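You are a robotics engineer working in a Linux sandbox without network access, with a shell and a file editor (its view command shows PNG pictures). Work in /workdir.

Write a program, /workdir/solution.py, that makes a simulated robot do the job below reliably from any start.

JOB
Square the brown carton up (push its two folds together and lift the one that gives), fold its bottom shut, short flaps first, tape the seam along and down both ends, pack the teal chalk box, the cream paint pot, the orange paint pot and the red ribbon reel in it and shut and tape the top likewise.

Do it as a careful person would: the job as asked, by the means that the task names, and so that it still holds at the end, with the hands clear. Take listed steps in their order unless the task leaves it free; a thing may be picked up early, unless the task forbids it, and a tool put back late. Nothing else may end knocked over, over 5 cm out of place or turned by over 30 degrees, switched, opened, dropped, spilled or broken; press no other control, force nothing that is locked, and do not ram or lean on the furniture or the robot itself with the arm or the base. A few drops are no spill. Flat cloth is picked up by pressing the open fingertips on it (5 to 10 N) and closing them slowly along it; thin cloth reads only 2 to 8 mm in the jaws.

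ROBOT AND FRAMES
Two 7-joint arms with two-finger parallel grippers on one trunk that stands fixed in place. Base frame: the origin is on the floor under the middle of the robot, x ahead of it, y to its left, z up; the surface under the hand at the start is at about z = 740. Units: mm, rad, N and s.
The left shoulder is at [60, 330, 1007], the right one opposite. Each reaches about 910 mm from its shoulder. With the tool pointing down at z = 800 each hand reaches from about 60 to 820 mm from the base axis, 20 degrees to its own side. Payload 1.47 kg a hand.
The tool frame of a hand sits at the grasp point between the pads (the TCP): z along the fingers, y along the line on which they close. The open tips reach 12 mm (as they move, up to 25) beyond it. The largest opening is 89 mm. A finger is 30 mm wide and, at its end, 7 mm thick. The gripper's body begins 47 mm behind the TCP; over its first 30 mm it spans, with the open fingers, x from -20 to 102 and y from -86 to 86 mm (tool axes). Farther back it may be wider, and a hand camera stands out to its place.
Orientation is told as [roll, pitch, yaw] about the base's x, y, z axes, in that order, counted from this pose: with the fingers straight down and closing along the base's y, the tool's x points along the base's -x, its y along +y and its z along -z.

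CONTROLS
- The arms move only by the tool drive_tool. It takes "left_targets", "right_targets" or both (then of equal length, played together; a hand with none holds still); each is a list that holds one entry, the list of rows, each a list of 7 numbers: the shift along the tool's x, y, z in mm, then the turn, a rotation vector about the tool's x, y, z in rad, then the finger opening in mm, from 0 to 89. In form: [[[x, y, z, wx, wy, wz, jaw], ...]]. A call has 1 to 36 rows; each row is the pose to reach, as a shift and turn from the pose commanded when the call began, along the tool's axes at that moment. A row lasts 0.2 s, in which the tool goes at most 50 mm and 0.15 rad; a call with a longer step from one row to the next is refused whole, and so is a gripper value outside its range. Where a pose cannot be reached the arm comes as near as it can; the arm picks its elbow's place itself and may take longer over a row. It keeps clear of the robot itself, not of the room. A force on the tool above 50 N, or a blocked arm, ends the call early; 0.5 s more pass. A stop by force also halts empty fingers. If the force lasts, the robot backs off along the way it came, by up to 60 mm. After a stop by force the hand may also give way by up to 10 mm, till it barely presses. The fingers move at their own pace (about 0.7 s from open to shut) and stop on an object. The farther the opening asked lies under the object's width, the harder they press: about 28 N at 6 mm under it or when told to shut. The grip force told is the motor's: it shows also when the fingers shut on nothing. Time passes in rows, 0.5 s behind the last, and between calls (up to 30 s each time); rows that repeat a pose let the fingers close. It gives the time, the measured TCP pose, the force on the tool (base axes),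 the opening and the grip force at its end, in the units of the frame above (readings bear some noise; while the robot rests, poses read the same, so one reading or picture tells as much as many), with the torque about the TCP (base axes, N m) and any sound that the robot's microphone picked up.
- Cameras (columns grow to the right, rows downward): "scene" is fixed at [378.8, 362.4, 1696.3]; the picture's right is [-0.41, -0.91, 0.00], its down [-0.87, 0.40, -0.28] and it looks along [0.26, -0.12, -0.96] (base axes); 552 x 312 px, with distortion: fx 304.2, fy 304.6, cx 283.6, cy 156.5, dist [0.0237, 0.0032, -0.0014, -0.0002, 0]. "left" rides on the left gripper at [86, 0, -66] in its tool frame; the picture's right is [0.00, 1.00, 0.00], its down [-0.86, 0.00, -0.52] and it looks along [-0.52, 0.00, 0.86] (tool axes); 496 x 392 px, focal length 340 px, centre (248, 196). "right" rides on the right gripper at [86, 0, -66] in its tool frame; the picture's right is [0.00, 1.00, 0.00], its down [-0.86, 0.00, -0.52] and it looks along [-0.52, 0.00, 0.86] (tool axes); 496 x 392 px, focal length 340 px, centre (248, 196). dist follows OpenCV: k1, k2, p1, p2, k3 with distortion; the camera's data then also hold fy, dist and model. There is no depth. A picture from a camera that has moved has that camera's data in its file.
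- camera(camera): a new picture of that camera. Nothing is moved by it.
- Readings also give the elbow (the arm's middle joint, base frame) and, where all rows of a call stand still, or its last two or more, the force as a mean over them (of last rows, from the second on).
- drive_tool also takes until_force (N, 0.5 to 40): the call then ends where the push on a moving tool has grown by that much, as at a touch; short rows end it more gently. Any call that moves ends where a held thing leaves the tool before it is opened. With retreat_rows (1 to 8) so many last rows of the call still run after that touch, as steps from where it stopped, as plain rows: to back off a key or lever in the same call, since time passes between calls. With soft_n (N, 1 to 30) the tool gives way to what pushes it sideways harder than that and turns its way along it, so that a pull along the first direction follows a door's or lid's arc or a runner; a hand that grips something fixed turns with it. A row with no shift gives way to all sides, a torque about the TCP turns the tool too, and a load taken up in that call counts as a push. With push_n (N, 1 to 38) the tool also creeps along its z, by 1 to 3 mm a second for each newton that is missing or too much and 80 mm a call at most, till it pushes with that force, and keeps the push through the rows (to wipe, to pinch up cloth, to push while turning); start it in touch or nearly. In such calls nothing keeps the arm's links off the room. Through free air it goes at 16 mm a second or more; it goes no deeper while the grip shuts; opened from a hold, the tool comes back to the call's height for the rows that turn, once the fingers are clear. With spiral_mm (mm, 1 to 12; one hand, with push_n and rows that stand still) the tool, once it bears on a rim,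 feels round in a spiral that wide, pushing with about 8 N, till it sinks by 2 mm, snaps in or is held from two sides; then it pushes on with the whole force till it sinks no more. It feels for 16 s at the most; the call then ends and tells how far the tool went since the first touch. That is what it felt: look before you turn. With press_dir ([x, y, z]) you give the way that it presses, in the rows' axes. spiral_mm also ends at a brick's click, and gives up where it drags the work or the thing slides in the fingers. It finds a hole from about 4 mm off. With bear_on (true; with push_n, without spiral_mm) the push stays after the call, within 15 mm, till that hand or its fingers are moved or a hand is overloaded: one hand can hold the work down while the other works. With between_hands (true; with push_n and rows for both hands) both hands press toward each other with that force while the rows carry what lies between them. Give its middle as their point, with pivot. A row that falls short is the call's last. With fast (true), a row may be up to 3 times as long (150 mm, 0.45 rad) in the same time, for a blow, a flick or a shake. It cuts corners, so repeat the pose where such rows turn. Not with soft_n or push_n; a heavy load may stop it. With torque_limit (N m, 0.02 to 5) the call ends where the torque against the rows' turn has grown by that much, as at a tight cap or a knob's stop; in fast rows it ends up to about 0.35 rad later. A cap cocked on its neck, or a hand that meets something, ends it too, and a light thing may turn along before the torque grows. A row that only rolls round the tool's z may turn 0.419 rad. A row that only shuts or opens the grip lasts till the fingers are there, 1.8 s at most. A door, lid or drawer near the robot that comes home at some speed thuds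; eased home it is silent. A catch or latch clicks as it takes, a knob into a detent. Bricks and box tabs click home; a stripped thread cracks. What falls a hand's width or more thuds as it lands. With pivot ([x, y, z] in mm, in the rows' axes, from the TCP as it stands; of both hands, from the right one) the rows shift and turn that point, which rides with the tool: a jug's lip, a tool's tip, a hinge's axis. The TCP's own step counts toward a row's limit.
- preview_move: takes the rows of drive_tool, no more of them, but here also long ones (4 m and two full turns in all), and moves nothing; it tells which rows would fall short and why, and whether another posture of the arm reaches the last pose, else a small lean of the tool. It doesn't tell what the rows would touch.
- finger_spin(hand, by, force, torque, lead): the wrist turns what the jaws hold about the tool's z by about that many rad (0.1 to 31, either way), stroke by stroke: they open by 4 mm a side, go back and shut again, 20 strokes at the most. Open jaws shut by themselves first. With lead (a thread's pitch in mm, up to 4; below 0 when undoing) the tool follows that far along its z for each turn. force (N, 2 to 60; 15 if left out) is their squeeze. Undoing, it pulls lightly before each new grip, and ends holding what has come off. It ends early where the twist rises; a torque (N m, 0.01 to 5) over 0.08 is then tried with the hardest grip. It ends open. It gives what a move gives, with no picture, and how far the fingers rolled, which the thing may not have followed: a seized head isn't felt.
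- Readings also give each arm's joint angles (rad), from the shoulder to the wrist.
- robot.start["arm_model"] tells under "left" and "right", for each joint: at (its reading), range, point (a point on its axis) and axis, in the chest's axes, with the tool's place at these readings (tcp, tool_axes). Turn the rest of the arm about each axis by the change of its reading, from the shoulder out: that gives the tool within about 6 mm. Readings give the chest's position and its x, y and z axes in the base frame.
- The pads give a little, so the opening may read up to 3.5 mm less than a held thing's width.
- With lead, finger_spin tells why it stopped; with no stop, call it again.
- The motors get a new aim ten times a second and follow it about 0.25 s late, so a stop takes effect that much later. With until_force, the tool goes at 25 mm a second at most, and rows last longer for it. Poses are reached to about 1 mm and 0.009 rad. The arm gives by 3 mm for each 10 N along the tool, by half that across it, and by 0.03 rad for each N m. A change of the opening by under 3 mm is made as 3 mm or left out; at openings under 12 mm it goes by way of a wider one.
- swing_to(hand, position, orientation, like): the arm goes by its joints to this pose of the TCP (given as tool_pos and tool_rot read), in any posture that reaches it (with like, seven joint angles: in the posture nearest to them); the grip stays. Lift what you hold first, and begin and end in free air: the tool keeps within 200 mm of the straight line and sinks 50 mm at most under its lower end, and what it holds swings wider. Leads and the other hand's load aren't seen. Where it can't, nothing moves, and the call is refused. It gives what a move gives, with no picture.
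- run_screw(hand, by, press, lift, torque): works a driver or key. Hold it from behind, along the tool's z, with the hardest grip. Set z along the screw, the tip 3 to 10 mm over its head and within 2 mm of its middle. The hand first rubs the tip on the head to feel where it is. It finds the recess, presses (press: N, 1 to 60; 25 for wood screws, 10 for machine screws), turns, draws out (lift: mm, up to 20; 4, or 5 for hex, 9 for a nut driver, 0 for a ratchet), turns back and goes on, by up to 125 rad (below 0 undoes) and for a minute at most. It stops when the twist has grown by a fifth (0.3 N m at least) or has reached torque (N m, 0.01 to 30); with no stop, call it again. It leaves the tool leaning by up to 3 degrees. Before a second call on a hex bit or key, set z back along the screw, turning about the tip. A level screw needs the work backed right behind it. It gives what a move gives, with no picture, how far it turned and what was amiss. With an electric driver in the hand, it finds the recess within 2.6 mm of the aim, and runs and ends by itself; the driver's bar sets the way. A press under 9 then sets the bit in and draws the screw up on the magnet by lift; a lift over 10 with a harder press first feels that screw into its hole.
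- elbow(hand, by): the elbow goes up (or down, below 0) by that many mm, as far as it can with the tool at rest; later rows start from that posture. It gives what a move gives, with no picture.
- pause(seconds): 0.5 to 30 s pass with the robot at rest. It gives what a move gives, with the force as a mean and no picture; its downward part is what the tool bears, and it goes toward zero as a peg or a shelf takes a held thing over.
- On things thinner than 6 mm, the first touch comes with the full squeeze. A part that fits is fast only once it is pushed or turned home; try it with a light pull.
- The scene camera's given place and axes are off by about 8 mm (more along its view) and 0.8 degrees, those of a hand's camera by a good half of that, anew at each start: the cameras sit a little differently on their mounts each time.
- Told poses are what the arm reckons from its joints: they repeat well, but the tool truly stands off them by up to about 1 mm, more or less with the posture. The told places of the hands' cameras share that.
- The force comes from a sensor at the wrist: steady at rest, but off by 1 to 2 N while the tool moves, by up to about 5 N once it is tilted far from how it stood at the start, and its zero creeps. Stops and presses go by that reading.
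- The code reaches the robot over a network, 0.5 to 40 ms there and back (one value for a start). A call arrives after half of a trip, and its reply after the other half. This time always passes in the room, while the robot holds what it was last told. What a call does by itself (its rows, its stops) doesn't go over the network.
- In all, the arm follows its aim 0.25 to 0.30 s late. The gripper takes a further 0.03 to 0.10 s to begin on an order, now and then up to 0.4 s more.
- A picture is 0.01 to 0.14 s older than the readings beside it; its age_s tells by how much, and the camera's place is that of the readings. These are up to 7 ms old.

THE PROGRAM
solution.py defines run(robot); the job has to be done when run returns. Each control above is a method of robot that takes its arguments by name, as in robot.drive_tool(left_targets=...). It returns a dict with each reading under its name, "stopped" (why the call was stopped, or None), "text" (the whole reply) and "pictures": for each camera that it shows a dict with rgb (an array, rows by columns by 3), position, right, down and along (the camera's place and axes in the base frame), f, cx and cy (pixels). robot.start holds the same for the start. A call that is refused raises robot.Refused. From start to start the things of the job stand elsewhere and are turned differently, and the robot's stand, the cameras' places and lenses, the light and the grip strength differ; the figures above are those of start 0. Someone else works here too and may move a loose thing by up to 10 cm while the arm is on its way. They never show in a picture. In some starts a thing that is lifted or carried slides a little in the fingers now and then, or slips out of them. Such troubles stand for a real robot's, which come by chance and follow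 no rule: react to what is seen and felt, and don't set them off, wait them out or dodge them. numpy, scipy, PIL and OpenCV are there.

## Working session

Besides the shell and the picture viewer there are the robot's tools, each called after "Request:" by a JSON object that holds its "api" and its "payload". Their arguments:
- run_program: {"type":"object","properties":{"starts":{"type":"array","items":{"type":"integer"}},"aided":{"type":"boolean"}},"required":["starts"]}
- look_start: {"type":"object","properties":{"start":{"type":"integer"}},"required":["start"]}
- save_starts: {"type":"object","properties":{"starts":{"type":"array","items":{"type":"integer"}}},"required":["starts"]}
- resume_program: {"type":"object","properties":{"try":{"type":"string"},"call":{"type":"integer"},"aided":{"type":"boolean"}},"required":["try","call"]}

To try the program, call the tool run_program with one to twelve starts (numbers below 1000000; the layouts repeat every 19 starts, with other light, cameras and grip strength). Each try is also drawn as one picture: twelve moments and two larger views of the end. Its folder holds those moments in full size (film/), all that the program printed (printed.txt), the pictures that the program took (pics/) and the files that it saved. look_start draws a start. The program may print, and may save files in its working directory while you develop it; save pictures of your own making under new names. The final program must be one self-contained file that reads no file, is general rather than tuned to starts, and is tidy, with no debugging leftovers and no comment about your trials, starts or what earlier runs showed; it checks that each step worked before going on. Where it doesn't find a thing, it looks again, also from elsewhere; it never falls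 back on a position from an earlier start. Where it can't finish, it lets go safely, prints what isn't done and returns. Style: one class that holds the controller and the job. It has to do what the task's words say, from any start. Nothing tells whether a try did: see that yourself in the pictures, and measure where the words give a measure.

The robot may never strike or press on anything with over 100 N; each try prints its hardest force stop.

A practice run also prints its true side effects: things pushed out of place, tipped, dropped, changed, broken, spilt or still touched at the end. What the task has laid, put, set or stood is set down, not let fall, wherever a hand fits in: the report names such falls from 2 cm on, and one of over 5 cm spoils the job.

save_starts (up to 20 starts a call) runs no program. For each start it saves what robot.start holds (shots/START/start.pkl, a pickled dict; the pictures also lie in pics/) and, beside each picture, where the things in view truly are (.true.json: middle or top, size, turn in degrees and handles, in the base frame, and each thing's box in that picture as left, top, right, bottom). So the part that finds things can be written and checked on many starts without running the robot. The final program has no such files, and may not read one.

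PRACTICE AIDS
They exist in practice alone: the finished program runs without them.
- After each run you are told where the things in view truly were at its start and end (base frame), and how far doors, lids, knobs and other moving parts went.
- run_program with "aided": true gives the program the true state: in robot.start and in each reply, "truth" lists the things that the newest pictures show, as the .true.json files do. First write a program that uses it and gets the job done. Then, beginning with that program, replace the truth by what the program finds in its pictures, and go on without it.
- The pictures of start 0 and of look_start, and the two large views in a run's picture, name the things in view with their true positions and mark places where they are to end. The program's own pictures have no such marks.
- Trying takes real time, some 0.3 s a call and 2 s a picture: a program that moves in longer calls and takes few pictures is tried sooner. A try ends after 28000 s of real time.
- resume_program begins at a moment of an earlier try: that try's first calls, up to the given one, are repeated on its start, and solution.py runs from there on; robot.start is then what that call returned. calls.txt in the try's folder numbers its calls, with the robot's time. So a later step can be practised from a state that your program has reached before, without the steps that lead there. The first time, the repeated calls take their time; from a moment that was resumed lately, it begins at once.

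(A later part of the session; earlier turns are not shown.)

View /workdir/runs/085_start38/film.png

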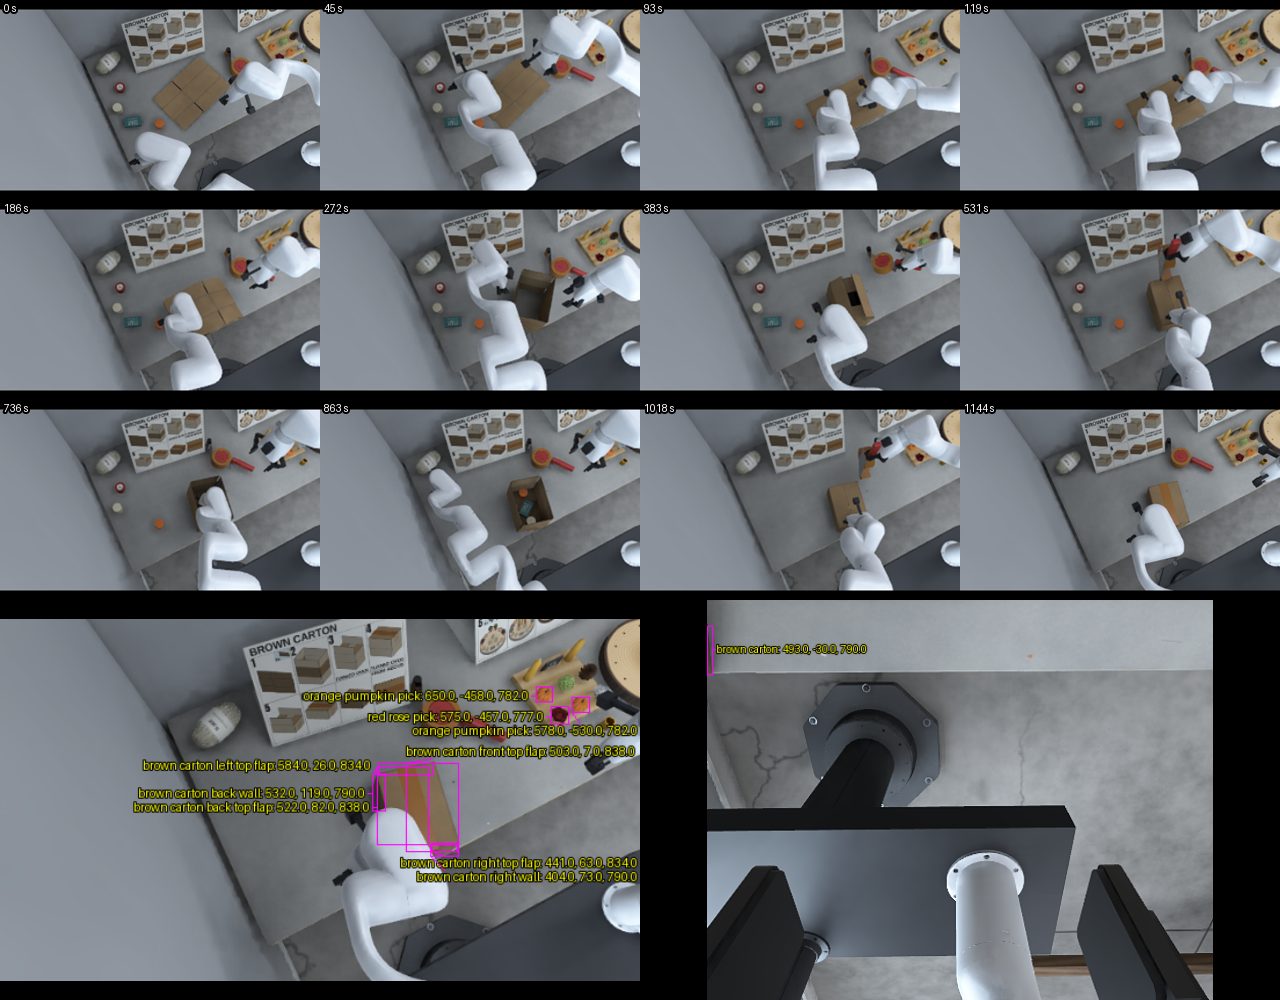

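```bash
cd /workdir && wc -l src/*.py && cat src/g_tape.py
```

```text
   132 src/a_head.py
   145 src/a_shapes.py
   390 src/b_motion.py
   170 src/c_eyes.py
    38 src/c_room.py
   263 src/d_find.py
   283 src/e_square.py
    75 src/f_flaps.py
   294 src/g_tape.py
   151 src/h_pack.py
  1941 total
    # Taping

    def gun_ways(self, slid=0.0):
        """The hand on the lying gun's handle, with the handle lifted, and on the way to standing the gun on its nose.

        slid is how far the gun has slid out of the fingers.
        """
        place = self.places['tape gun']
        middle, u, v = axes(place, GUN_HEIGHT)
        grip, nose = (middle + turn(Z, place[2]) @ point for point in (GUN_GRIP - X * slid, NOSE))
        arms = [turn(v, 27 + more) @ (grip - nose) for more in range(0, 36, 5)]
        lifted = vec(*grip[:2], nose[2] + arms[0][2])
        drawn = u * np.clip(np.linalg.norm((grip - self.chain['right']['point'][0])[:2]) - 500, 0, 100)
        tipping = [(lifted + arm - arms[0] - drawn * k / 7, tool(place[2], 20 - 5 * k), 0) for k, arm in enumerate(arms)]
        return (grip, tool(place[2], 20), 20), (lifted, tool(place[2], 20), 20), tipping[1:]

    def measure_seat(self):
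        """Notes how the gun sits in the fingers, where it may have slid, by where the hub of its roll shows."""
        position, rotation = self.pose('right')

        def hub(values):
            basis = rotation @ tool(0, values[3]).T
            return placed(GUN[1:2], position - basis @ values[:3], basis)

        views = [{**self.view('right'), 'darkest': -9}]
        for back, lean in itertools.product((0, 12, -10, 24, 36), (45, 35, 55)):
            values, share = self.fit(hub, (*(GUN_SEAT[0] - X * back), lean), (10, 3, 4, 4), views, (40, 20, 10, 4))
            if share > 0.7:
                self.seat = (vec(values[0], GUN_SEAT[0][1], values[2]), tool(0, values[3]))
                return
        raise Unfinished("the tape gun doesn't sit in the hand as it should")

    def take_gun(self):
        for _ in range(5):
            grip, lifted, tipping = self.gun_ways()
            views = self.look(1060, right=(grip[0] + Z * 130, grip[1], 89))
            place = self.spot_gun(views)
            if place is None or np.linalg.norm(place - self.places['tape gun']) > 15:
                self.find('tape gun')
                continue
            self.places['tape gun'] = place
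            grip, lifted, tipping = self.gun_ways()
            self.move('right', (grip[0] + Z * 50, grip[1], 46), step=20)
            if self.move('right', grip[:2], step=4, until_force=6):
                self.grip('right', 20)
                if 17 < self.width('right') < 26:
                    self.move('right', lifted, step=6)
                    self.grip('right', 0)
                    if self.width('right') > 15:
                        self.held['right'], self.seat, self.gun_home = ('tape gun', self.width('right')), GUN_SEAT, place
                        self.move('right', *tipping, step=10, spin=0.05)
                        self.fly(pace=0.5, right=self.within_reach('right', raised(self.aim['right'], 60)))
                        return
            self.grip('right', 46)
            self.shift('right', Z * 80, step=15)
            self.find('tape gun')
        raise Unfinished("the tape gun couldn't be picked up")

    def put_gun_back(self):
        grip, lifted, tipping = self.gun_ways(GUN_SEAT[0][0] - self.seat[0][0])
        self.fly(990, 0.6, right=raised(tipping[-1], 25))
        self.move('right', *tipping[::-1], (lifted[0] - Z * 8, lifted[1]), step=6, spin=0.05)
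        del self.held['right']
        self.grip('right', 20)
        self.move('right', grip, step=6)
        self.grip('right', 46)
        self.shift('right', Z * 100, step=20)
        self.gun_home = None

    def gun_goal(self):
        """Where the fallen gun is to be dragged: home or, if it lies upside down, to where it is turned over."""
        return vec(self.front + 165, self.side - 810, 180) if self.gun_rest == 180 else self.gun_home

    def flip_gun(self, lean):
        """Raises the upside-down gun on its nose until it has passed the upright, and lays it on its plate."""
        start = self.aim['right'][0] + self.aim['right'][1][:, 2] * tip_reach(20)
        far = max(start[0], 600)

        def pitched(x, pitch, leaning, clear=6.0):
            height = TABLE + 255 * sin(pitch) + 26 * abs(cos(pitch)) + clear
            return pinching(vec(x, start[1], height), tool(0, leaning), None)

        self.grip('right', 20)
        self.move('right', pitched(start[0] - 24, 25, lean), step=5)
        self.grip('right', 0)
        rising = [pitched(start[0] + (far - start[0]) * pitch / 90, pitch, lean + pitch - 25) for pitch in (40, 55, 70)]
        self.move('right', *rising, step=8, spin=0.04)
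        for leaning in (lean + 80, lean + 92):
            self.move('right', pitched(far, 90, leaning, 25), step=8, spin=0.04)
            self.touch('right', -Z * 70, 3)
            clear = self.aim['right'][0][2] - pitched(far, 90, leaning, 0)[0][2]
            arc = [pitched(far - 255 * sin(a), 90 + a, leaning * (54 - a) / 42, clear * (1 - a / 54) - 26 * sin(a))
                   for a in (12, 24, 36, 48)]
            if self.move('right', *arc, step=5, spin=0.04, until_force=18):
                break
        self.move('right', *(pitched(far - 200, pitch, 0, 0) for pitch in (150, 177, 180)), step=5, until_force=12)
        self.places['tape gun'] = vec(far - 95, start[1], 0)

    def drag_gun(self, swing, twist, lean):
        """Slides the gun by its handle's end to where it can turn, turns it, and brings it to its goal if that is all.

        twist is the hand's yaw against the gun's. A gun that stands on edge is rolled onto its plate.
        """
        start, rest, goal = self.places['tape gun'], self.gun_rest, self.gun_goal()
        yaw = start[2] + swing
        last = [(*goal[:2], yaw)] if not rest % 180 and abs(wrap(yaw - goal[2])) < 5 else []

        def option(pivot):
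            route, length = route_through(start, (*pivot, start[2]), (*pivot, yaw), *last)
            ways = [(handle_end(place, rest) + Z * 10, tool(place[2] + twist, lean * max(0, 1 - k / 7)), 0)
                    for k, place in enumerate(route)]
            if rest % 180:
                rolled = turn(along(yaw), -50 * sin(rest)) @ ways[-1][1]
                ways += [raised(ways[-1], 14), (ways[-1][0] - along(yaw + 90) * 20 * sin(rest) + Z * 9, rolled, 0)]
            balls = [gun_balls(place, rest) for place in route[3:]]
            return (ways, route[-1]), length / 50, balls, {'right': ways[:2:-3]}

        pivots = itertools.product(max(self.front + 70, 430) + np.arange(0, 181, 30), self.side - np.arange(690, 841, 25))
        (ways, place), _ = self.choose(map(option, [*pivots, goal[:2]]), self.around('tape gun'))
        self.move('right', *ways, step=5, spin=0.05, until_force=12)
        self.places['tape gun'] = place

    def towards_room(self, point):
        """The direction from a point to the free part of the table on the carton's right."""
        return unit(vec(self.front + 150 - point[0], self.side - 770 - point[1], 0))

    def upset_gun(self):
        """Presses on the red of a gun that leans on something or stands on its nose, and draws it into the open."""
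        point = (self.places['tape gun'] + self.gun_home) / 2
        for _ in range(3):
            view, = self.overhead('right', *point[:2], 400)
            patches = [patch for patch in self.blobs(view, 'red', 60) if 400 < self.side - patch[1] < 960]
            self.ensure(patches, "the tape gun wasn't found")
            point = min(patches, key=lambda patch: np.linalg.norm((patch - point)[:2]))
        self.slide('right', 'tape gun', vec(*point[:2], TABLE + 220), self.towards_room(point) * 80, 210)

    def shove_gun(self):
        """Slides a gun that the hand can't take into the open; one that stands on edge is laid over that way."""
        place, rest = self.places['tape gun'], self.gun_rest
        top, u, v = axes(place, 2 * GUN_RESTS[rest][1])
        way = self.towards_room(place)
        self.slide('right', 'tape gun', top + u * 30, v * np.sign(v @ way) * 70 if rest % 180 else way * 100)

    def regrip_gun(self, flip):
        """Takes the gun by its handle's end and turns it over or drags it; False if there is no room for that."""
        place, rest = self.places['tape gun'], self.gun_rest
        end, options = handle_end(place, rest), []
        bearing = heading(end - self.chain['right']['point'][0])
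        swing = np.clip(wrap(self.gun_goal()[2] - place[2]), -100, 100)
        backs, leans = ((180,), (-42, -33, -24)) if flip else ((0, 180), range(-48, 49, 12))
        for back, askew, lean in itertools.product(backs, (0, -9, 9), leans):
            rotation = tool(place[2] + back + askew, lean)
            way = pinching(end + along(place[2]) * 15 - Z * 10, rotation, 50) if flip else (end, rotation, 50)
            winding = max(abs(wrap(place[2] + back - bearing) + part) for part in (0, swing))
            cost = abs(lean + 42 * flip) / 10 + abs(askew) / 3 + max(0, winding - 130)
            options.append(((way, back, lean), cost, [], {'right': [way, raised(way, 60)]}))
        roll = (*gun_balls(place, rest)[0, :2], 0, 0, 0, 60, TABLE + (112 if rest % 180 else 60))
        (way, back, lean), room = self.choose(options, self.around('tape gun') + [roll])
        if room < 0:
            return False
        self.fly(1000, right=raised(way, 60))
        try:
            if not self.move('right', way, step=4, until_force=6):
                return False
            self.grip('right', 0)
            if not 17 < self.width('right') < 38:
                return False
            self.held['right'] = ('tape gun', self.width('right'))
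            if flip:
                self.flip_gun(lean)
            else:
                self.drag_gun(swing, back, lean)
            return True
        finally:
            self.held.pop('right', None)
            self.grip('right', 56)
            self.shift('right', self.aim['right'][1][:, 2] * -50 + Z * 30, step=10)

    def fetch_gun(self):
        """Brings the gun back to its place after a fall."""
        for _ in range(12):
            try:
                self.find('tape gun')
                away = self.find('tape gun') - self.gun_goal()
            except Unfinished:
                self.upset_gun()
                continue
            there = np.linalg.norm(away[:2]) < 25 and abs(wrap(away[2])) < 12
            if there and not self.gun_rest:
                return
            if not self.regrip_gun(there and self.gun_rest == 180):
                self.shove_gun()
        raise Unfinished("the tape gun couldn't be brought back")

    def roller_way(self, s, h, slope, aside=0.0):
        """The hand with the roller at s along the seam, h over the carton's top and aside to the seam's left."""
        top, u, v = axes(self.carton, WAIST[self.shape] + HEIGHT / 2 + CARD)
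        return gun_pose(self.seat, top + u * s + v * aside + Z * h, u, slope)

    def lay_tape(self):
        """Rolls tape up the far wall, along the seam and down the near wall, and cuts it there."""
        top, u, v = axes(self.carton, WAIST[self.shape] + HEIGHT / 2 + CARD)

        def roll(*stages, step=8, spin=0.08, **options):
            ways = [self.roller_way(*stage) for stage in stages]
            self.ensure(self.move('right', *ways, step=step, spin=spin, rest=3, **options), "the tape gun didn't get along")
            return self.force('right') - zero

        def wall_press(side, h, slope, s, give):
            for _ in range(5):
                missing = 5.2 - side * roll((side * s, h, slope), step=4) @ u
                if abs(missing) < 0.3:
                    break
                s -= np.clip(missing * give, -7, 7)
            self.ensure(missing < 1.2, "the tape gun didn't meet the carton's wall")
            return s

        zero = self.force('right')
        roll((140, -49, 88), until_force=6)
        zero = self.force('right')
        s = wall_press(1, -49, 88, 118, 2.3)
        roll((s, -8, 88))
        roll(*((s + ds, h, 88) for ds, h in ((0.5, 0.6), (1.5, 4), (2.2, 7), (1.3, 9), (-1.4, 10.5), (-5.5, 11))), step=4)
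        level = 14.5
        for s, slope in ((103, 88), (103, 88), (80, 86), (55, 84), (20, 70), (-30, 60), (-70, 55), (-108, 50)):
            give = 0.45 + 2.1 * cos(slope + 9) ** 2
            level += (roll((s, level - 7.5 * give, slope))[2] - 7.5) * give
            if s == 55:
                start = self.aim['left'][0]
                self.move('left', (start + Z * 30, None, 44), (start + Z * 60 + v * 170,), step=25)
        rotation = frame(-Z * cos(20) - v * sin(20), u)
        corner = (top + v * 45 + u * 30 - rotation @ vec(0, -9, tip_reach(0)), rotation, 0)
        self.move('left', raised(corner, 60), raised(corner, 6), step=20, rest=3)
        self.press('left', -Z, 15, 0.4, self.force('left'), 6)
        roll((-112, 24, 50), (-132, 14, 36), (-134, -12, 34), step=6, spin=0.05)
        zero = self.force('right')
        s = wall_press(-1, -12, 34, 121.5, 1.4)
        for h in (-26, -42):
            s -= (5.2 + roll((-s, h, 34)) @ u) * 1.4
        self.heard = []
        for slope in range(38, 63, 4):
            if np.linalg.norm(roll((-s, -42, slope))) > 9 or any('snap' in sound for sound in self.heard):
                break

    def withdraw_gun(self):
        """Takes the gun off the carton, lets go of the carton and brings the gun to its right side."""
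        top, u, v = axes(self.carton, WAIST[self.shape] + HEIGHT / 2 + CARD)
        basis = self.aim['right'][1] @ self.seat[1].T
        s, aside, h = (self.aim['right'][0] + basis @ (ROLLER - self.seat[0]) - top) @ np.column_stack([u, v, Z])
        slope = math.degrees(math.acos(basis[:, 0] @ u))
        if h < 0:
            s, h = np.sign(s) * 152, h + 10
        self.move('right', self.roller_way(s, h, slope, aside), self.roller_way(s, 45, slope, aside), step=15)
        self.shift('left', Z * 60, step=20)
        self.park('left')
        self.move('right', self.roller_way(max(s, 40), 50, 80, -170), step=20, spin=0.06)

    def is_taped(self):
        """Whether the pictures show tape along the seam and down both ends."""
        views = self.find_carton(self.shape, *((*self.carton[:3], *form) for form in (TAPED, FOLDED)),
                                 spread=(15, 15, 6, 2, 1, 2))
        top, u, v = axes(self.carton, WAIST[self.shape] + HEIGHT / 2 + CARD)

        walls = [[top + u * side * (LENGTH / 2 + CARD) - Z * h for h in range(12, 45, 4)] for side in (-1, 1)]
        aslant = frame(v * sin(50) - Z * cos(50), u)
        ends = self.look(1100, left=viewpoint(walls[0][0], self.carton[2] + 132, 45, 300), right=self.within_reach(
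            'right', (walls[1][0] + aslant @ (vec(155, 0, -225) - CAMERA_PLACE), aslant, 89)))
        self.shown = [max(self.covered(view, 'orange', top + np.outer(range(-100, 101, 10), u)) for view in views + ends)]
        self.shown += [self.covered(view, 'orange', wall) for view, wall in zip(ends, walls)]
        return min(self.shown) > 0.75

    def tape(self):
        if self.gun_home is not None:
            self.park('left')
            self.fetch_gun()
            self.gun_home = None
            self.find_carton_afresh()
        self.shut()
        if self.carton[5] > 70 and self.is_taped():
            return
        self.park('left')
        self.take_gun()
        self.hold_flaps()
        self.ensure(self.fly(1000, 0.6, right=self.roller_way(145, -45, 88, -130)), "the tape gun can't be brought to the carton")
        self.measure_seat()
        self.ensure(self.seat[0][0] > GUN_SEAT[0][0] - 18, "the tape gun has slid too far")
        try:
            self.lay_tape()
        finally:
            self.withdraw_gun()
        self.measure_seat()
        self.put_gun_back()
        self.ensure(self.is_taped(), "the tape doesn't run along the seam and down both ends")
```

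```bash
cd /workdir && cat src/a_head.py src/b_motion.py
```

```text
"""Squares up a flat carton, tapes its bottom, packs four things in it and tapes its top.

Lengths are in mm and angles in degrees. A pose is (position, rotation matrix); a way point is
(position, rotation matrix, jaw opening). A place on the table is (x, y, yaw).
"""
import contextlib
import functools
import itertools
import math
import re

import cv2
import numpy as np
from scipy.optimize import least_squares
from scipy.spatial.transform import Rotation

X, Y, Z = np.eye(3)
HANDS = ('left', 'right')
TOOL_DOWN = np.diag([-1.0, 1.0, -1.0])
TABLE = 740.0
CAMERA_PLACE, CAMERA_TILT = np.array([86.0, 0.0, -66.0]), 31.1
FINGER_EDGE = 13.6
PARKED = {'left': np.array([400.0, 260.0, 1100.0]), 'right': np.array([380.0, -280.0, 1100.0])}


def vec(*values):
    return np.array(values, float)


def unit(v):
    return np.asarray(v, float) / np.linalg.norm(v)


def sin(angle):
    return math.sin(math.radians(angle))


def cos(angle):
    return math.cos(math.radians(angle))


def wrap(angle):
    return (angle + 180) % 360 - 180


def heading(v):
    return math.degrees(math.atan2(v[1], v[0]))


def along(yaw):
    return vec(cos(yaw), sin(yaw), 0)


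def turn(axis, angle):
    return Rotation.from_rotvec(unit(axis) * math.radians(angle)).as_matrix()


def rotation_between(a, b):
    """Rotation vector, in a's axes, that takes orientation a to b."""
    return Rotation.from_matrix(a.T @ b).as_rotvec()


def frame(z, x):
    """The orientation with this z axis and its x axis as near to x as can be."""
    z = unit(z)
    x = unit(x - z * np.dot(x, z))
    return np.column_stack([x, np.cross(z, x), z])


def axes(place, height=0.0):
    """The point at this height over a place on the table, and the place's two level axes."""
    return vec(place[0], place[1], TABLE + height), along(place[2]), along(place[2] + 90)


def tip_reach(opening):
    """How far the fingertips reach beyond the TCP."""
    return math.sqrt(55 ** 2 - (opening / 2 - 9) ** 2) - 29.9


def tool(yaw, lean=0.0):
    """Fingers down and the camera towards yaw; with a lean the fingers point to the camera's side."""
    return frame(-Z * cos(lean) + along(yaw) * sin(lean), along(yaw))


def viewpoint(target, yaw=0.0, tilt=0.0, distance=400.0):
    """The way point from which the camera sees a target, from the side at yaw and tilt off the vertical."""
    rotation = tool(yaw, CAMERA_TILT - tilt - 4)
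    return target + (Z * cos(tilt) + along(yaw) * sin(tilt)) * distance - rotation @ CAMERA_PLACE, rotation, 89


def palm_frame(out, tilt, forth=-Z, camera=1):
    """Both fingers' side edges face against out and lean in by tilt; the camera is outside (1) or inside (-1)."""
    return frame(forth * cos(tilt) - out * sin(tilt), out * camera)


def palm(point, out, tilt, forth=-Z, camera=1):
    """The way point that sets the inner corners of the half open fingertips on both sides of a point."""
    rotation = palm_frame(out, tilt, forth, camera)
    return point - rotation @ vec(-FINGER_EDGE * camera, 0, tip_reach(60)), rotation, 60


def on_flap(hinge, out, fold, lever, rotation, opening=0, off=0.0):
    """The way point with the fingertips on the outside of a flap that is folded so far, at lever from its hinge."""
    normal = out * cos(fold) + Z * sin(fold)
    bulk = 15 * abs(rotation[:, 0] @ normal) + (opening / 2 + 5) * abs(rotation[:, 1] @ normal)
    tip = hinge + (Z * cos(fold) - out * sin(fold)) * lever + normal * (3.5 + off + bulk)
    return tip - rotation[:, 2] * tip_reach(opening), rotation, opening


def pinching(point, rotation, opening=0):
    """The way point from which the fingertips close on a point."""
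    return point - rotation[:, 2] * tip_reach(20), rotation, opening


def raised(way, by):
    return (way[0] + Z * by, *way[1:])


def route_through(*stops):
    """Places on the table along straight legs between these, and the length of it all."""
    legs = list(zip(np.array(stops), np.array(stops[1:])))
    return ([a + (b - a) * part for a, b in legs for part in np.arange(1, 9) / 8],
            sum(np.linalg.norm((b - a)[:2]) for a, b in legs))


def swing_of(direction):
    """The shortest rotation that takes straight down to this direction."""
    axis = np.cross(-Z, direction)
    if np.linalg.norm(axis) < 1e-9:
        return np.eye(3)
    return turn(axis, math.degrees(math.acos(np.clip(-direction[2], -1, 1))))


class Unfinished(Exception):
    """A step of the job could not be done."""


class Slipped(Unfinished):
    """What a hand held has left its fingers."""


class CartonJob:
    """The controller of both arms, what they see, and the steps of the job."""

    def __init__(self, robot):
        self.robot = robot
        self.now = robot.start
        self.heard = []
        self.aim = {}
        self.jaw = {hand: min(89.0, robot.start[hand + '_width']) for hand in HANDS}
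        self.chain = {hand: self.read_chain(robot.start['arm_model'][hand]) for hand in HANDS}
        self.mount = {hand: np.zeros(6) for hand in HANDS}
        self.grey = {}
        self.held = {}
        self.places = {}
        self.sizes = {name: size for name, (_, size, _) in GOODS.items()}
        self.front = self.side = self.leaflet = self.station = None
        self.carton = self.shape = self.earlier = self.doubted = self.seat = self.taken = self.gun_home = None
        self.gun_rest = 0
        self.sync()

    # Readings

    def pose(self, hand):
        rotation = Rotation.from_euler('xyz', self.now[hand + '_tool_rot']).as_matrix()
        return vec(*self.now[hand + '_tool_pos']), rotation @ TOOL_DOWN

    def force(self, hand):
        return vec(*self.now[hand + '_ft_force'])

    def width(self, hand):
        return self.now[hand + '_width']

    def joints(self, hand):
        return vec(*self.now[hand + '_joint angles'])

    def sync(self, hands=HANDS):
        for hand in hands:
            self.aim[hand] = self.pose(hand)

    def note(self, reply):
        self.now = reply
        if reply.get('heard'):
            self.heard.append(reply['heard'])
        return reply

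    # The arms' kinematics and the room that they take

    def read_chain(self, model):
        chest = vec(*self.now['chest position'])
        axis = np.array([unit(a) for a in model['axis']])
        cross = [np.cross(np.eye(3), a) for a in axis]
        return dict(at=vec(*model['at']), range=np.array(model['range']).T, axis=axis, cross=cross,
                    cross2=[k @ k for k in cross], point=np.array(model['point']) + chest,
                    tcp=vec(*model['tcp']) + chest,
                    rotation=Rotation.from_matrix(np.array(model['tool_axes']).T).as_matrix())

    def forward(self, hand, q):
        """The tool's pose, and each joint's point and axis, at these joint angles."""
        chain = self.chain[hand]
        rotation, shift = np.eye(3), np.zeros(3)
        points, directions = np.empty((7, 3)), np.empty((7, 3))
        for i, angle in enumerate(q - chain['at']):
            points[i] = rotation @ chain['point'][i] + shift
            directions[i] = rotation @ chain['axis'][i]
            rotation = rotation + rotation @ (math.sin(angle) * chain['cross'][i]
                                              + (1 - math.cos(angle)) * chain['cross2'][i])
            shift = points[i] - rotation @ chain['point'][i]
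        return rotation @ chain['tcp'] + shift, rotation @ chain['rotation'], points, directions

    @staticmethod
    def jacobian(at, _, points, directions):
        return np.vstack([np.cross(directions, at - points).T / 300, directions.T])

    def refine(self, hand, position, rotation, q, third=0.15):
        """Joint angles near q for this pose, or None; third is how readily the third joint turns."""
        low, high = self.chain[hand]['range']
        for _ in range(25):
            at, facing, points, directions = self.forward(hand, q)
            error = np.r_[(position - at) / 300, facing @ rotation_between(facing, rotation)]
            if np.linalg.norm(error) < 2e-3:
                return q
            jacobian = self.jacobian(at, facing, points, directions)
            eased = jacobian.T * vec(1, 1, third, 1, 1, 1, 1)[:, None]
            step = eased @ np.linalg.solve(jacobian @ eased + 1e-3 * np.eye(6), error)
            q = np.clip(q + step * min(1, 0.4 / np.abs(step).max()), low + 0.04, high - 0.04)
        return None

    def inverse(self, hand, position, rotation):
        """Joint angles with the elbow up for this pose, or None if there are none."""
        sense = self.chain[hand]['axis'][0][2]
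        wrist = position - rotation[:, 2] * 247 - self.chain[hand]['point'][0]
        roll = math.radians(heading(wrist) - self.twist(hand, position, rotation)) * sense
        for fifth, last in ((0, roll), (-1.7, -2), (1.7, 2), (-1.7, 1), (1.7, -1)) if np.linalg.norm(wrist) < 780 else ():
            q = self.refine(hand, position, rotation, vec(math.radians(heading(wrist)) * sense, 0.1, 0, 2, fifth, 1, last))
            if q is not None:
                return q
        return None

    def within_reach(self, hand, way):
        """The way point, drawn towards the shoulder if the arm is too short for it."""
        outward = (way[0] - self.chain[hand]['point'][0]) * (1, 1, 0)
        for back in range(0, 180, 15) if np.linalg.norm(outward) > 450 else ():
            if self.inverse(hand, way[0] + unit(outward) * (10 - back), way[1]) is not None:
                return (way[0] - unit(outward) * back, *way[1:])
        return way

    def twist(self, hand, position, rotation):
        """The camera's yaw, counted so that the last joint needn't pass its limit."""
        yaw = heading((swing_of(rotation[:, 2]).T @ rotation)[:, 0])
        bearing = heading(position - rotation[:, 2] * 247 - self.chain[hand]['point'][0])
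        return bearing + wrap(yaw - bearing)

    @staticmethod
    def hand_balls(position, rotation, opening):
        """Balls (x, y, z, radius) that make up a hand with its camera and wrist."""
        tip, half = tip_reach(opening), opening / 2
        balls = [(0, 0, -122, 40), (-30, 0, -103, 27), (89, 0, -80, 21), (55, 0, -92, 14),
                 (0, 0, -170, 42), (0, 0, -215, 43), (0, 0, -262, 45)]
        for side in (-1, 1):
            balls += [(x, side * (half + 3), tip - 6, 6) for x in (-9, 9)]
            balls += [(0, side * (half + 9), tip - 32, 15), (0, side * (44 + 0.7 * half), -50, 13),
                      (0, side * 15, -80, 37)]
        balls = np.array(balls, float)
        balls[:, :3] = balls[:, :3] @ rotation.T + position
        return balls

    def arm_balls(self, hand, q):
        """Balls that make up the elbow and the forearm, which bows to the outer side."""
        _, _, points, directions = self.forward(hand, q)
        elbow, wrist = points[3], points[5]
        bow = directions[5] * (72 if hand == 'left' else -72)
        across = directions[3] * np.sign(directions[3][1])
        balls = [(*(elbow + across * side), 52) for side in ((-40, 62) if hand == 'left' else (-62, 40))]
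        balls += [(*(elbow + (wrist - elbow) * part), 48) for part in (0.25, 0.45, 1)]
        balls += [(*(wrist + bow), 42), (*(wrist + bow + (elbow - wrist) * 0.25), 36)]
        return np.array(balls)

    @staticmethod
    def gap(balls, blocks):
        """Least gap between balls and upright blocks (x, y, yaw, half length, half width, rounding, top)."""
        blocks = np.array(blocks, float)
        dx, dy = (balls[:, None, i] - blocks[:, i] for i in (0, 1))
        c, s = np.cos(np.radians(blocks[:, 2])), np.sin(np.radians(blocks[:, 2]))
        a, b = np.abs(dx * c + dy * s) - blocks[:, 3], np.abs(dy * c - dx * s) - blocks[:, 4]
        level = np.hypot(np.maximum(a, 0), np.maximum(b, 0)) + np.minimum(np.maximum(a, b), 0) - blocks[:, 5]
        up = balls[:, None, 2] - blocks[:, 6]
        outside = np.hypot(np.maximum(level, 0), np.maximum(up, 0))
        return float((outside + np.minimum(np.maximum(level, up), 0) - balls[:, None, 3]).min())

    # Moving

    def play(self, paths, **options):
        """Drives the hands through their rows; False if they fell short or ended at a touch that was felt for."""
        count = max(len(path) for path in paths.values())
        paths = {hand: path + path[-1:] * (count - len(path)) for hand, path in paths.items()}
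        first = alarms = 0
        while first < count:
            targets = {}
            for hand, path in paths.items():
                origin, basis = self.aim[hand]
                targets[hand + '_targets'] = [[
                    [float(value) for value in (*(basis.T @ (p - origin)), *rotation_between(basis, r), jaw)]
                    for p, r, jaw in path[first:first + 36]]]
            reply = self.note(self.robot.drive_tool(**targets, **options))
            for hand, path in paths.items():
                position, rotation, self.jaw[hand] = path[first:first + 36][-1]
                self.aim[hand] = (position, rotation)
            resting = {hand: [self.way(hand)] * count for hand in HANDS}
            if reply['stopped']:
                self.sync()
            self.check_hold()
            if reply['stopped']:
                row = re.search(r'row (\d+)', reply['stopped'])
                alarms += 1
                if 'left the tool' not in reply['stopped'] or not row or alarms > 4:
                    self.ensure('until_force' in options, "a hand met something")
                    return False
                paths = paths if options else {**resting, **paths}
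                first += max(0, int(row.group(1)) - 2)
                continue
            short = [hand for hand in paths if 'out of reach' in reply['text'] and self.is_off(hand)]
            if short:
                self.sync(short)
                return False
            first += 36
        return True

    def check_hold(self):
        for hand, (name, width) in list(self.held.items()):
            if self.width(hand) < width - 9:
                del self.held[hand]
                self.places[name] = vec(*self.pose(hand)[0][:2], 0)
                raise Slipped(f'the {name} slipped out of the hand')

    def is_off(self, hand):
        """Whether the tool stands farther from its aim than its load explains."""
        position, rotation = self.pose(hand)
        load = np.linalg.norm(self.force(hand))
        return (np.linalg.norm(position - self.aim[hand][0]) > 2 + 0.8 * load
                or np.linalg.norm(rotation_between(rotation, self.aim[hand][1])) > 0.015 + 0.008 * load)

    def way(self, hand, way=None):
        """A way point, completed from the hand's present aim."""
        present = (*self.aim[hand], self.jaw[hand])
        way = tuple(way or ()) + (None,) * 3
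        return tuple(old if new is None else new for old, new in zip(present, way))

    @staticmethod
    def rows_for(a, b, step, spin):
        return max(1, math.ceil(max(np.linalg.norm(b[0] - a[0]) / step,
                                    np.linalg.norm(rotation_between(a[1], b[1])) / spin)))

    @staticmethod
    def between(a, b, count):
        spin = rotation_between(a[1], b[1])
        return [(a[0] + (b[0] - a[0]) * part, a[1] @ Rotation.from_rotvec(spin * part).as_matrix(), b[2])
                for part in np.arange(1, count + 1) / count]

    def move(self, hand, *ways, step=30, spin=0.1, rest=0, **options):
        """Straight lines through the way points; step and spin are the most that a row may go."""
        path = [self.way(hand)]
        for way in ways:
            way = self.way(hand, way)
            path += self.between(path[-1], way, self.rows_for(path[-1], way, step, spin))
        return self.play({hand: path[1:] + path[-1:] * rest}, **options)

    def move_both(self, *pairs, step=30, spin=0.1, rest=0, **options):
        """As move, with a (left, right) pair of way points that are reached together."""
        paths = {hand: [self.way(hand)] for hand in HANDS}
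        for pair in pairs:
            ends = {hand: self.way(hand, way) for hand, way in zip(HANDS, pair)}
            count = max(self.rows_for(paths[hand][-1], ends[hand], step, spin) for hand in HANDS)
            for hand in HANDS:
                paths[hand] += self.between(paths[hand][-1], ends[hand], count)
        return self.play({hand: path[1:] + path[-1:] * rest for hand, path in paths.items()}, **options)

    def shift(self, hand, by, **options):
        return self.move(hand, (self.aim[hand][0] + by,), **options)

    def grip(self, hand, opening):
        return self.move(hand, (None, None, opening), rest=1)

    def touch(self, hand, by, force):
        """Moves gently until the hand meets something; False if it doesn't."""
        self.shift(hand, by, step=2, until_force=force)
        return bool(self.now['stopped'])

    def press(self, hand, direction, force, give, zero, most=4.0):
        """Moves along a direction until the hand pushes with a force; give is the mm that a newton takes."""
        for _ in range(7):
            missing = force + (self.force(hand) - zero) @ direction
            if abs(missing) < 1.5:
                return True
            self.shift(hand, direction * np.clip(missing * give, -most, most), step=3, rest=3)
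        return False

    def flight(self, hand, goal, height, pace):
        """Rows that rise to a height, cross over and come down to the goal, easing in and out."""
        start, goal = self.way(hand), self.way(hand, goal)
        twists = [self.twist(hand, *start[:2]), self.twist(hand, *goal[:2])]
        sense = self.chain[hand]['axis'][0][2]
        q = self.joints(hand)
        if abs(q[6]) > 2.2:
            twists[0] += 360 * round((math.degrees((q[0] - q[6]) * sense) - twists[0]) / 360)
        high = [self.within_reach(hand, raised(way, height - way[0][2]))[0] if height > way[0][2] else way[0]
                for way in (start, goal)]

        def crossing(part):
            facing = unit(start[1][:, 2] * (1 - part) + goal[1][:, 2] * part)
            return (high[0] + (high[1] - high[0]) * part,
                    swing_of(facing) @ tool(twists[0] + (twists[1] - twists[0]) * part), goal[2])

        course = self.between(start, (high[0], *start[1:]), 20)
        course += [crossing(part) for part in np.arange(1, 61) / 60]
        course += self.between((high[1], *goal[1:]), goal, 20)
        course.insert(0, start)
        cost = np.cumsum([0] + [max(np.linalg.norm(b[0] - a[0]) / 45,
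                                    np.linalg.norm(rotation_between(a[1], b[1])) / 0.135, 1e-6)
                                for a, b in zip(course, course[1:])]) / pace
        speeds = np.ones(math.ceil(cost[-1]) + 3)
        for stop in range(0, 200, 36):
            for offset, speed in ((0, 0.3), (-1, 0.3), (1, 0.7), (-2, 0.7)):
                if 0 <= stop + offset < len(speeds):
                    speeds[stop + offset] = speed
        speeds = np.r_[speeds, np.ones(len(speeds) // 18), 0.7, 0.3]
        rows = []
        for at in np.interp(np.cumsum(speeds) / speeds.sum() * cost[-1], cost, np.arange(len(cost))):
            i = min(int(at), len(course) - 2)
            a, b = course[i], course[i + 1]
            spin = Rotation.from_rotvec(rotation_between(a[1], b[1]) * (at - i)).as_matrix()
            rows.append((a[0] + (b[0] - a[0]) * (at - i), a[1] @ spin, b[2]))
        return rows

    def fly(self, height=0.0, pace=1.0, **goals):
        """Takes one hand or both through free air to their goals."""
        for hand in goals:
            self.unwind(hand)
        paths = {hand: self.flight(hand, goal, height, pace) for hand, goal in goals.items()}
        for hand, rows in paths.items():
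            self.set_elbow(hand, rows)
        if self.play(paths):
            for hand in goals:
                self.set_elbow(hand)
            return True
        return len(goals) > 1 and all([self.fly(height, pace, **{hand: goal}) for hand, goal in goals.items()])

    def wall_room(self, q):
        """The gap between the left arm and the wall."""
        return (self.side or 475) + 10 - (self.arm_balls('left', q) @ (0, 1, 0, 1)).max()

    def postures(self, hand, position, rotation, q):
        """Chains of joint angles that lead from q to other places of the elbow, with the tool at rest."""
        yield [q]
        for sense in (-1, 1):
            chain, way = [q], vec(-1, 0, 1, 0, 0, 0, 0) * sense
            for _ in range(4):
                free = np.linalg.svd(self.jacobian(*self.forward(hand, chain[-1])))[2][-1]
                way = free * np.sign(free @ way)
                chain = chain + [self.refine(hand, position, rotation, chain[-1] + way * 0.45, 1)]
                if chain[-1] is None:
                    break
                yield chain

    def rehearse(self, hand, chain, rows):
        """The joint angles that follow a chain as the tool goes through rows, or None if it can't."""
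        for row in rows:
            chain = chain + [self.refine(hand, *row[:2], chain[-1], 1)]
            if chain[-1] is None:
                return None
        return np.array(chain)

    def best_posture(self, hand, way, q, rows):
        """(ease, chain, course) for the posture from which the arm keeps off the wall and its wrist stays bent."""
        best = (-999, [q], np.array([q]))
        for chain in self.postures(hand, *way[:2], q):
            course = self.rehearse(hand, chain, rows)
            if course is None:
                continue
            later = course[len(chain) - 1:]
            room = min(map(self.wall_room, course[min(1, len(course) - 1):])) if hand == 'left' else np.inf
            swivel = max(abs(self.forward(hand, angles)[3][3, 2]) for angles in (*later[::4], later[-1]))
            ease = -max(0, 34 - room) ** 2 / 20 - 150 * max(0, swivel - 0.35) ** 2
            ease -= 10 * max(0, abs(later[-1, 2]) - 0.2) + 40 * np.clip(0.45 - later[:, 5].min(), 0, 0.7)
            ease -= 30 * max(0, np.abs(later[:, 4]).max() - 2.5) + 100 * (later[-1, 5] < 0 and abs(later[-1, 4]) > 1.5)
            ease -= 100 * max(0, np.abs(later[:, 6]).max() - 2.8) + (len(chain) + 1 if len(chain) > 1 else 0)
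            if ease > best[0]:
                best = (ease, chain, later)
            if best[0] > -3:
                break
        return best

    def swing(self, hand, position, rotation, q):
        """Brings the arm into the posture nearest to these joint angles; False if that is refused."""
        try:
            self.note(self.robot.swing_to(
                hand=hand, position=position.tolist(), like=q.tolist(),
                orientation=Rotation.from_matrix(rotation @ TOOL_DOWN).as_euler('xyz').tolist()))
        except self.robot.Refused:
            return False
        self.aim[hand] = (position, rotation)
        self.check_hold()
        self.ensure(not self.now['stopped'], "the arm met something")
        return True

    def set_elbow(self, hand, rows=()):
        """Swings the elbow, which drifts as the arm moves, to its best place for the coming rows."""
        chain = self.best_posture(hand, self.aim[hand], self.joints(hand), rows)[1]
        all(self.swing(hand, *self.aim[hand], q) for q in chain[1:])

    def unwind(self, hand):
        """Takes an empty hand up and out of a posture in which its wrist has folded over."""
        q = self.joints(hand)
        if hand not in self.held and abs(q[4]) > (2.8 if q[5] > 0 else 1.5):
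            self.shift(hand, Z * max(0, 1100 - self.aim[hand][0][2]))
            self.swing(hand, PARKED[hand], tool(0), self.inverse(hand, PARKED[hand], tool(0)))

    @staticmethod
    def ensure(condition, trouble):
        if not condition:
            raise Unfinished(trouble)
```

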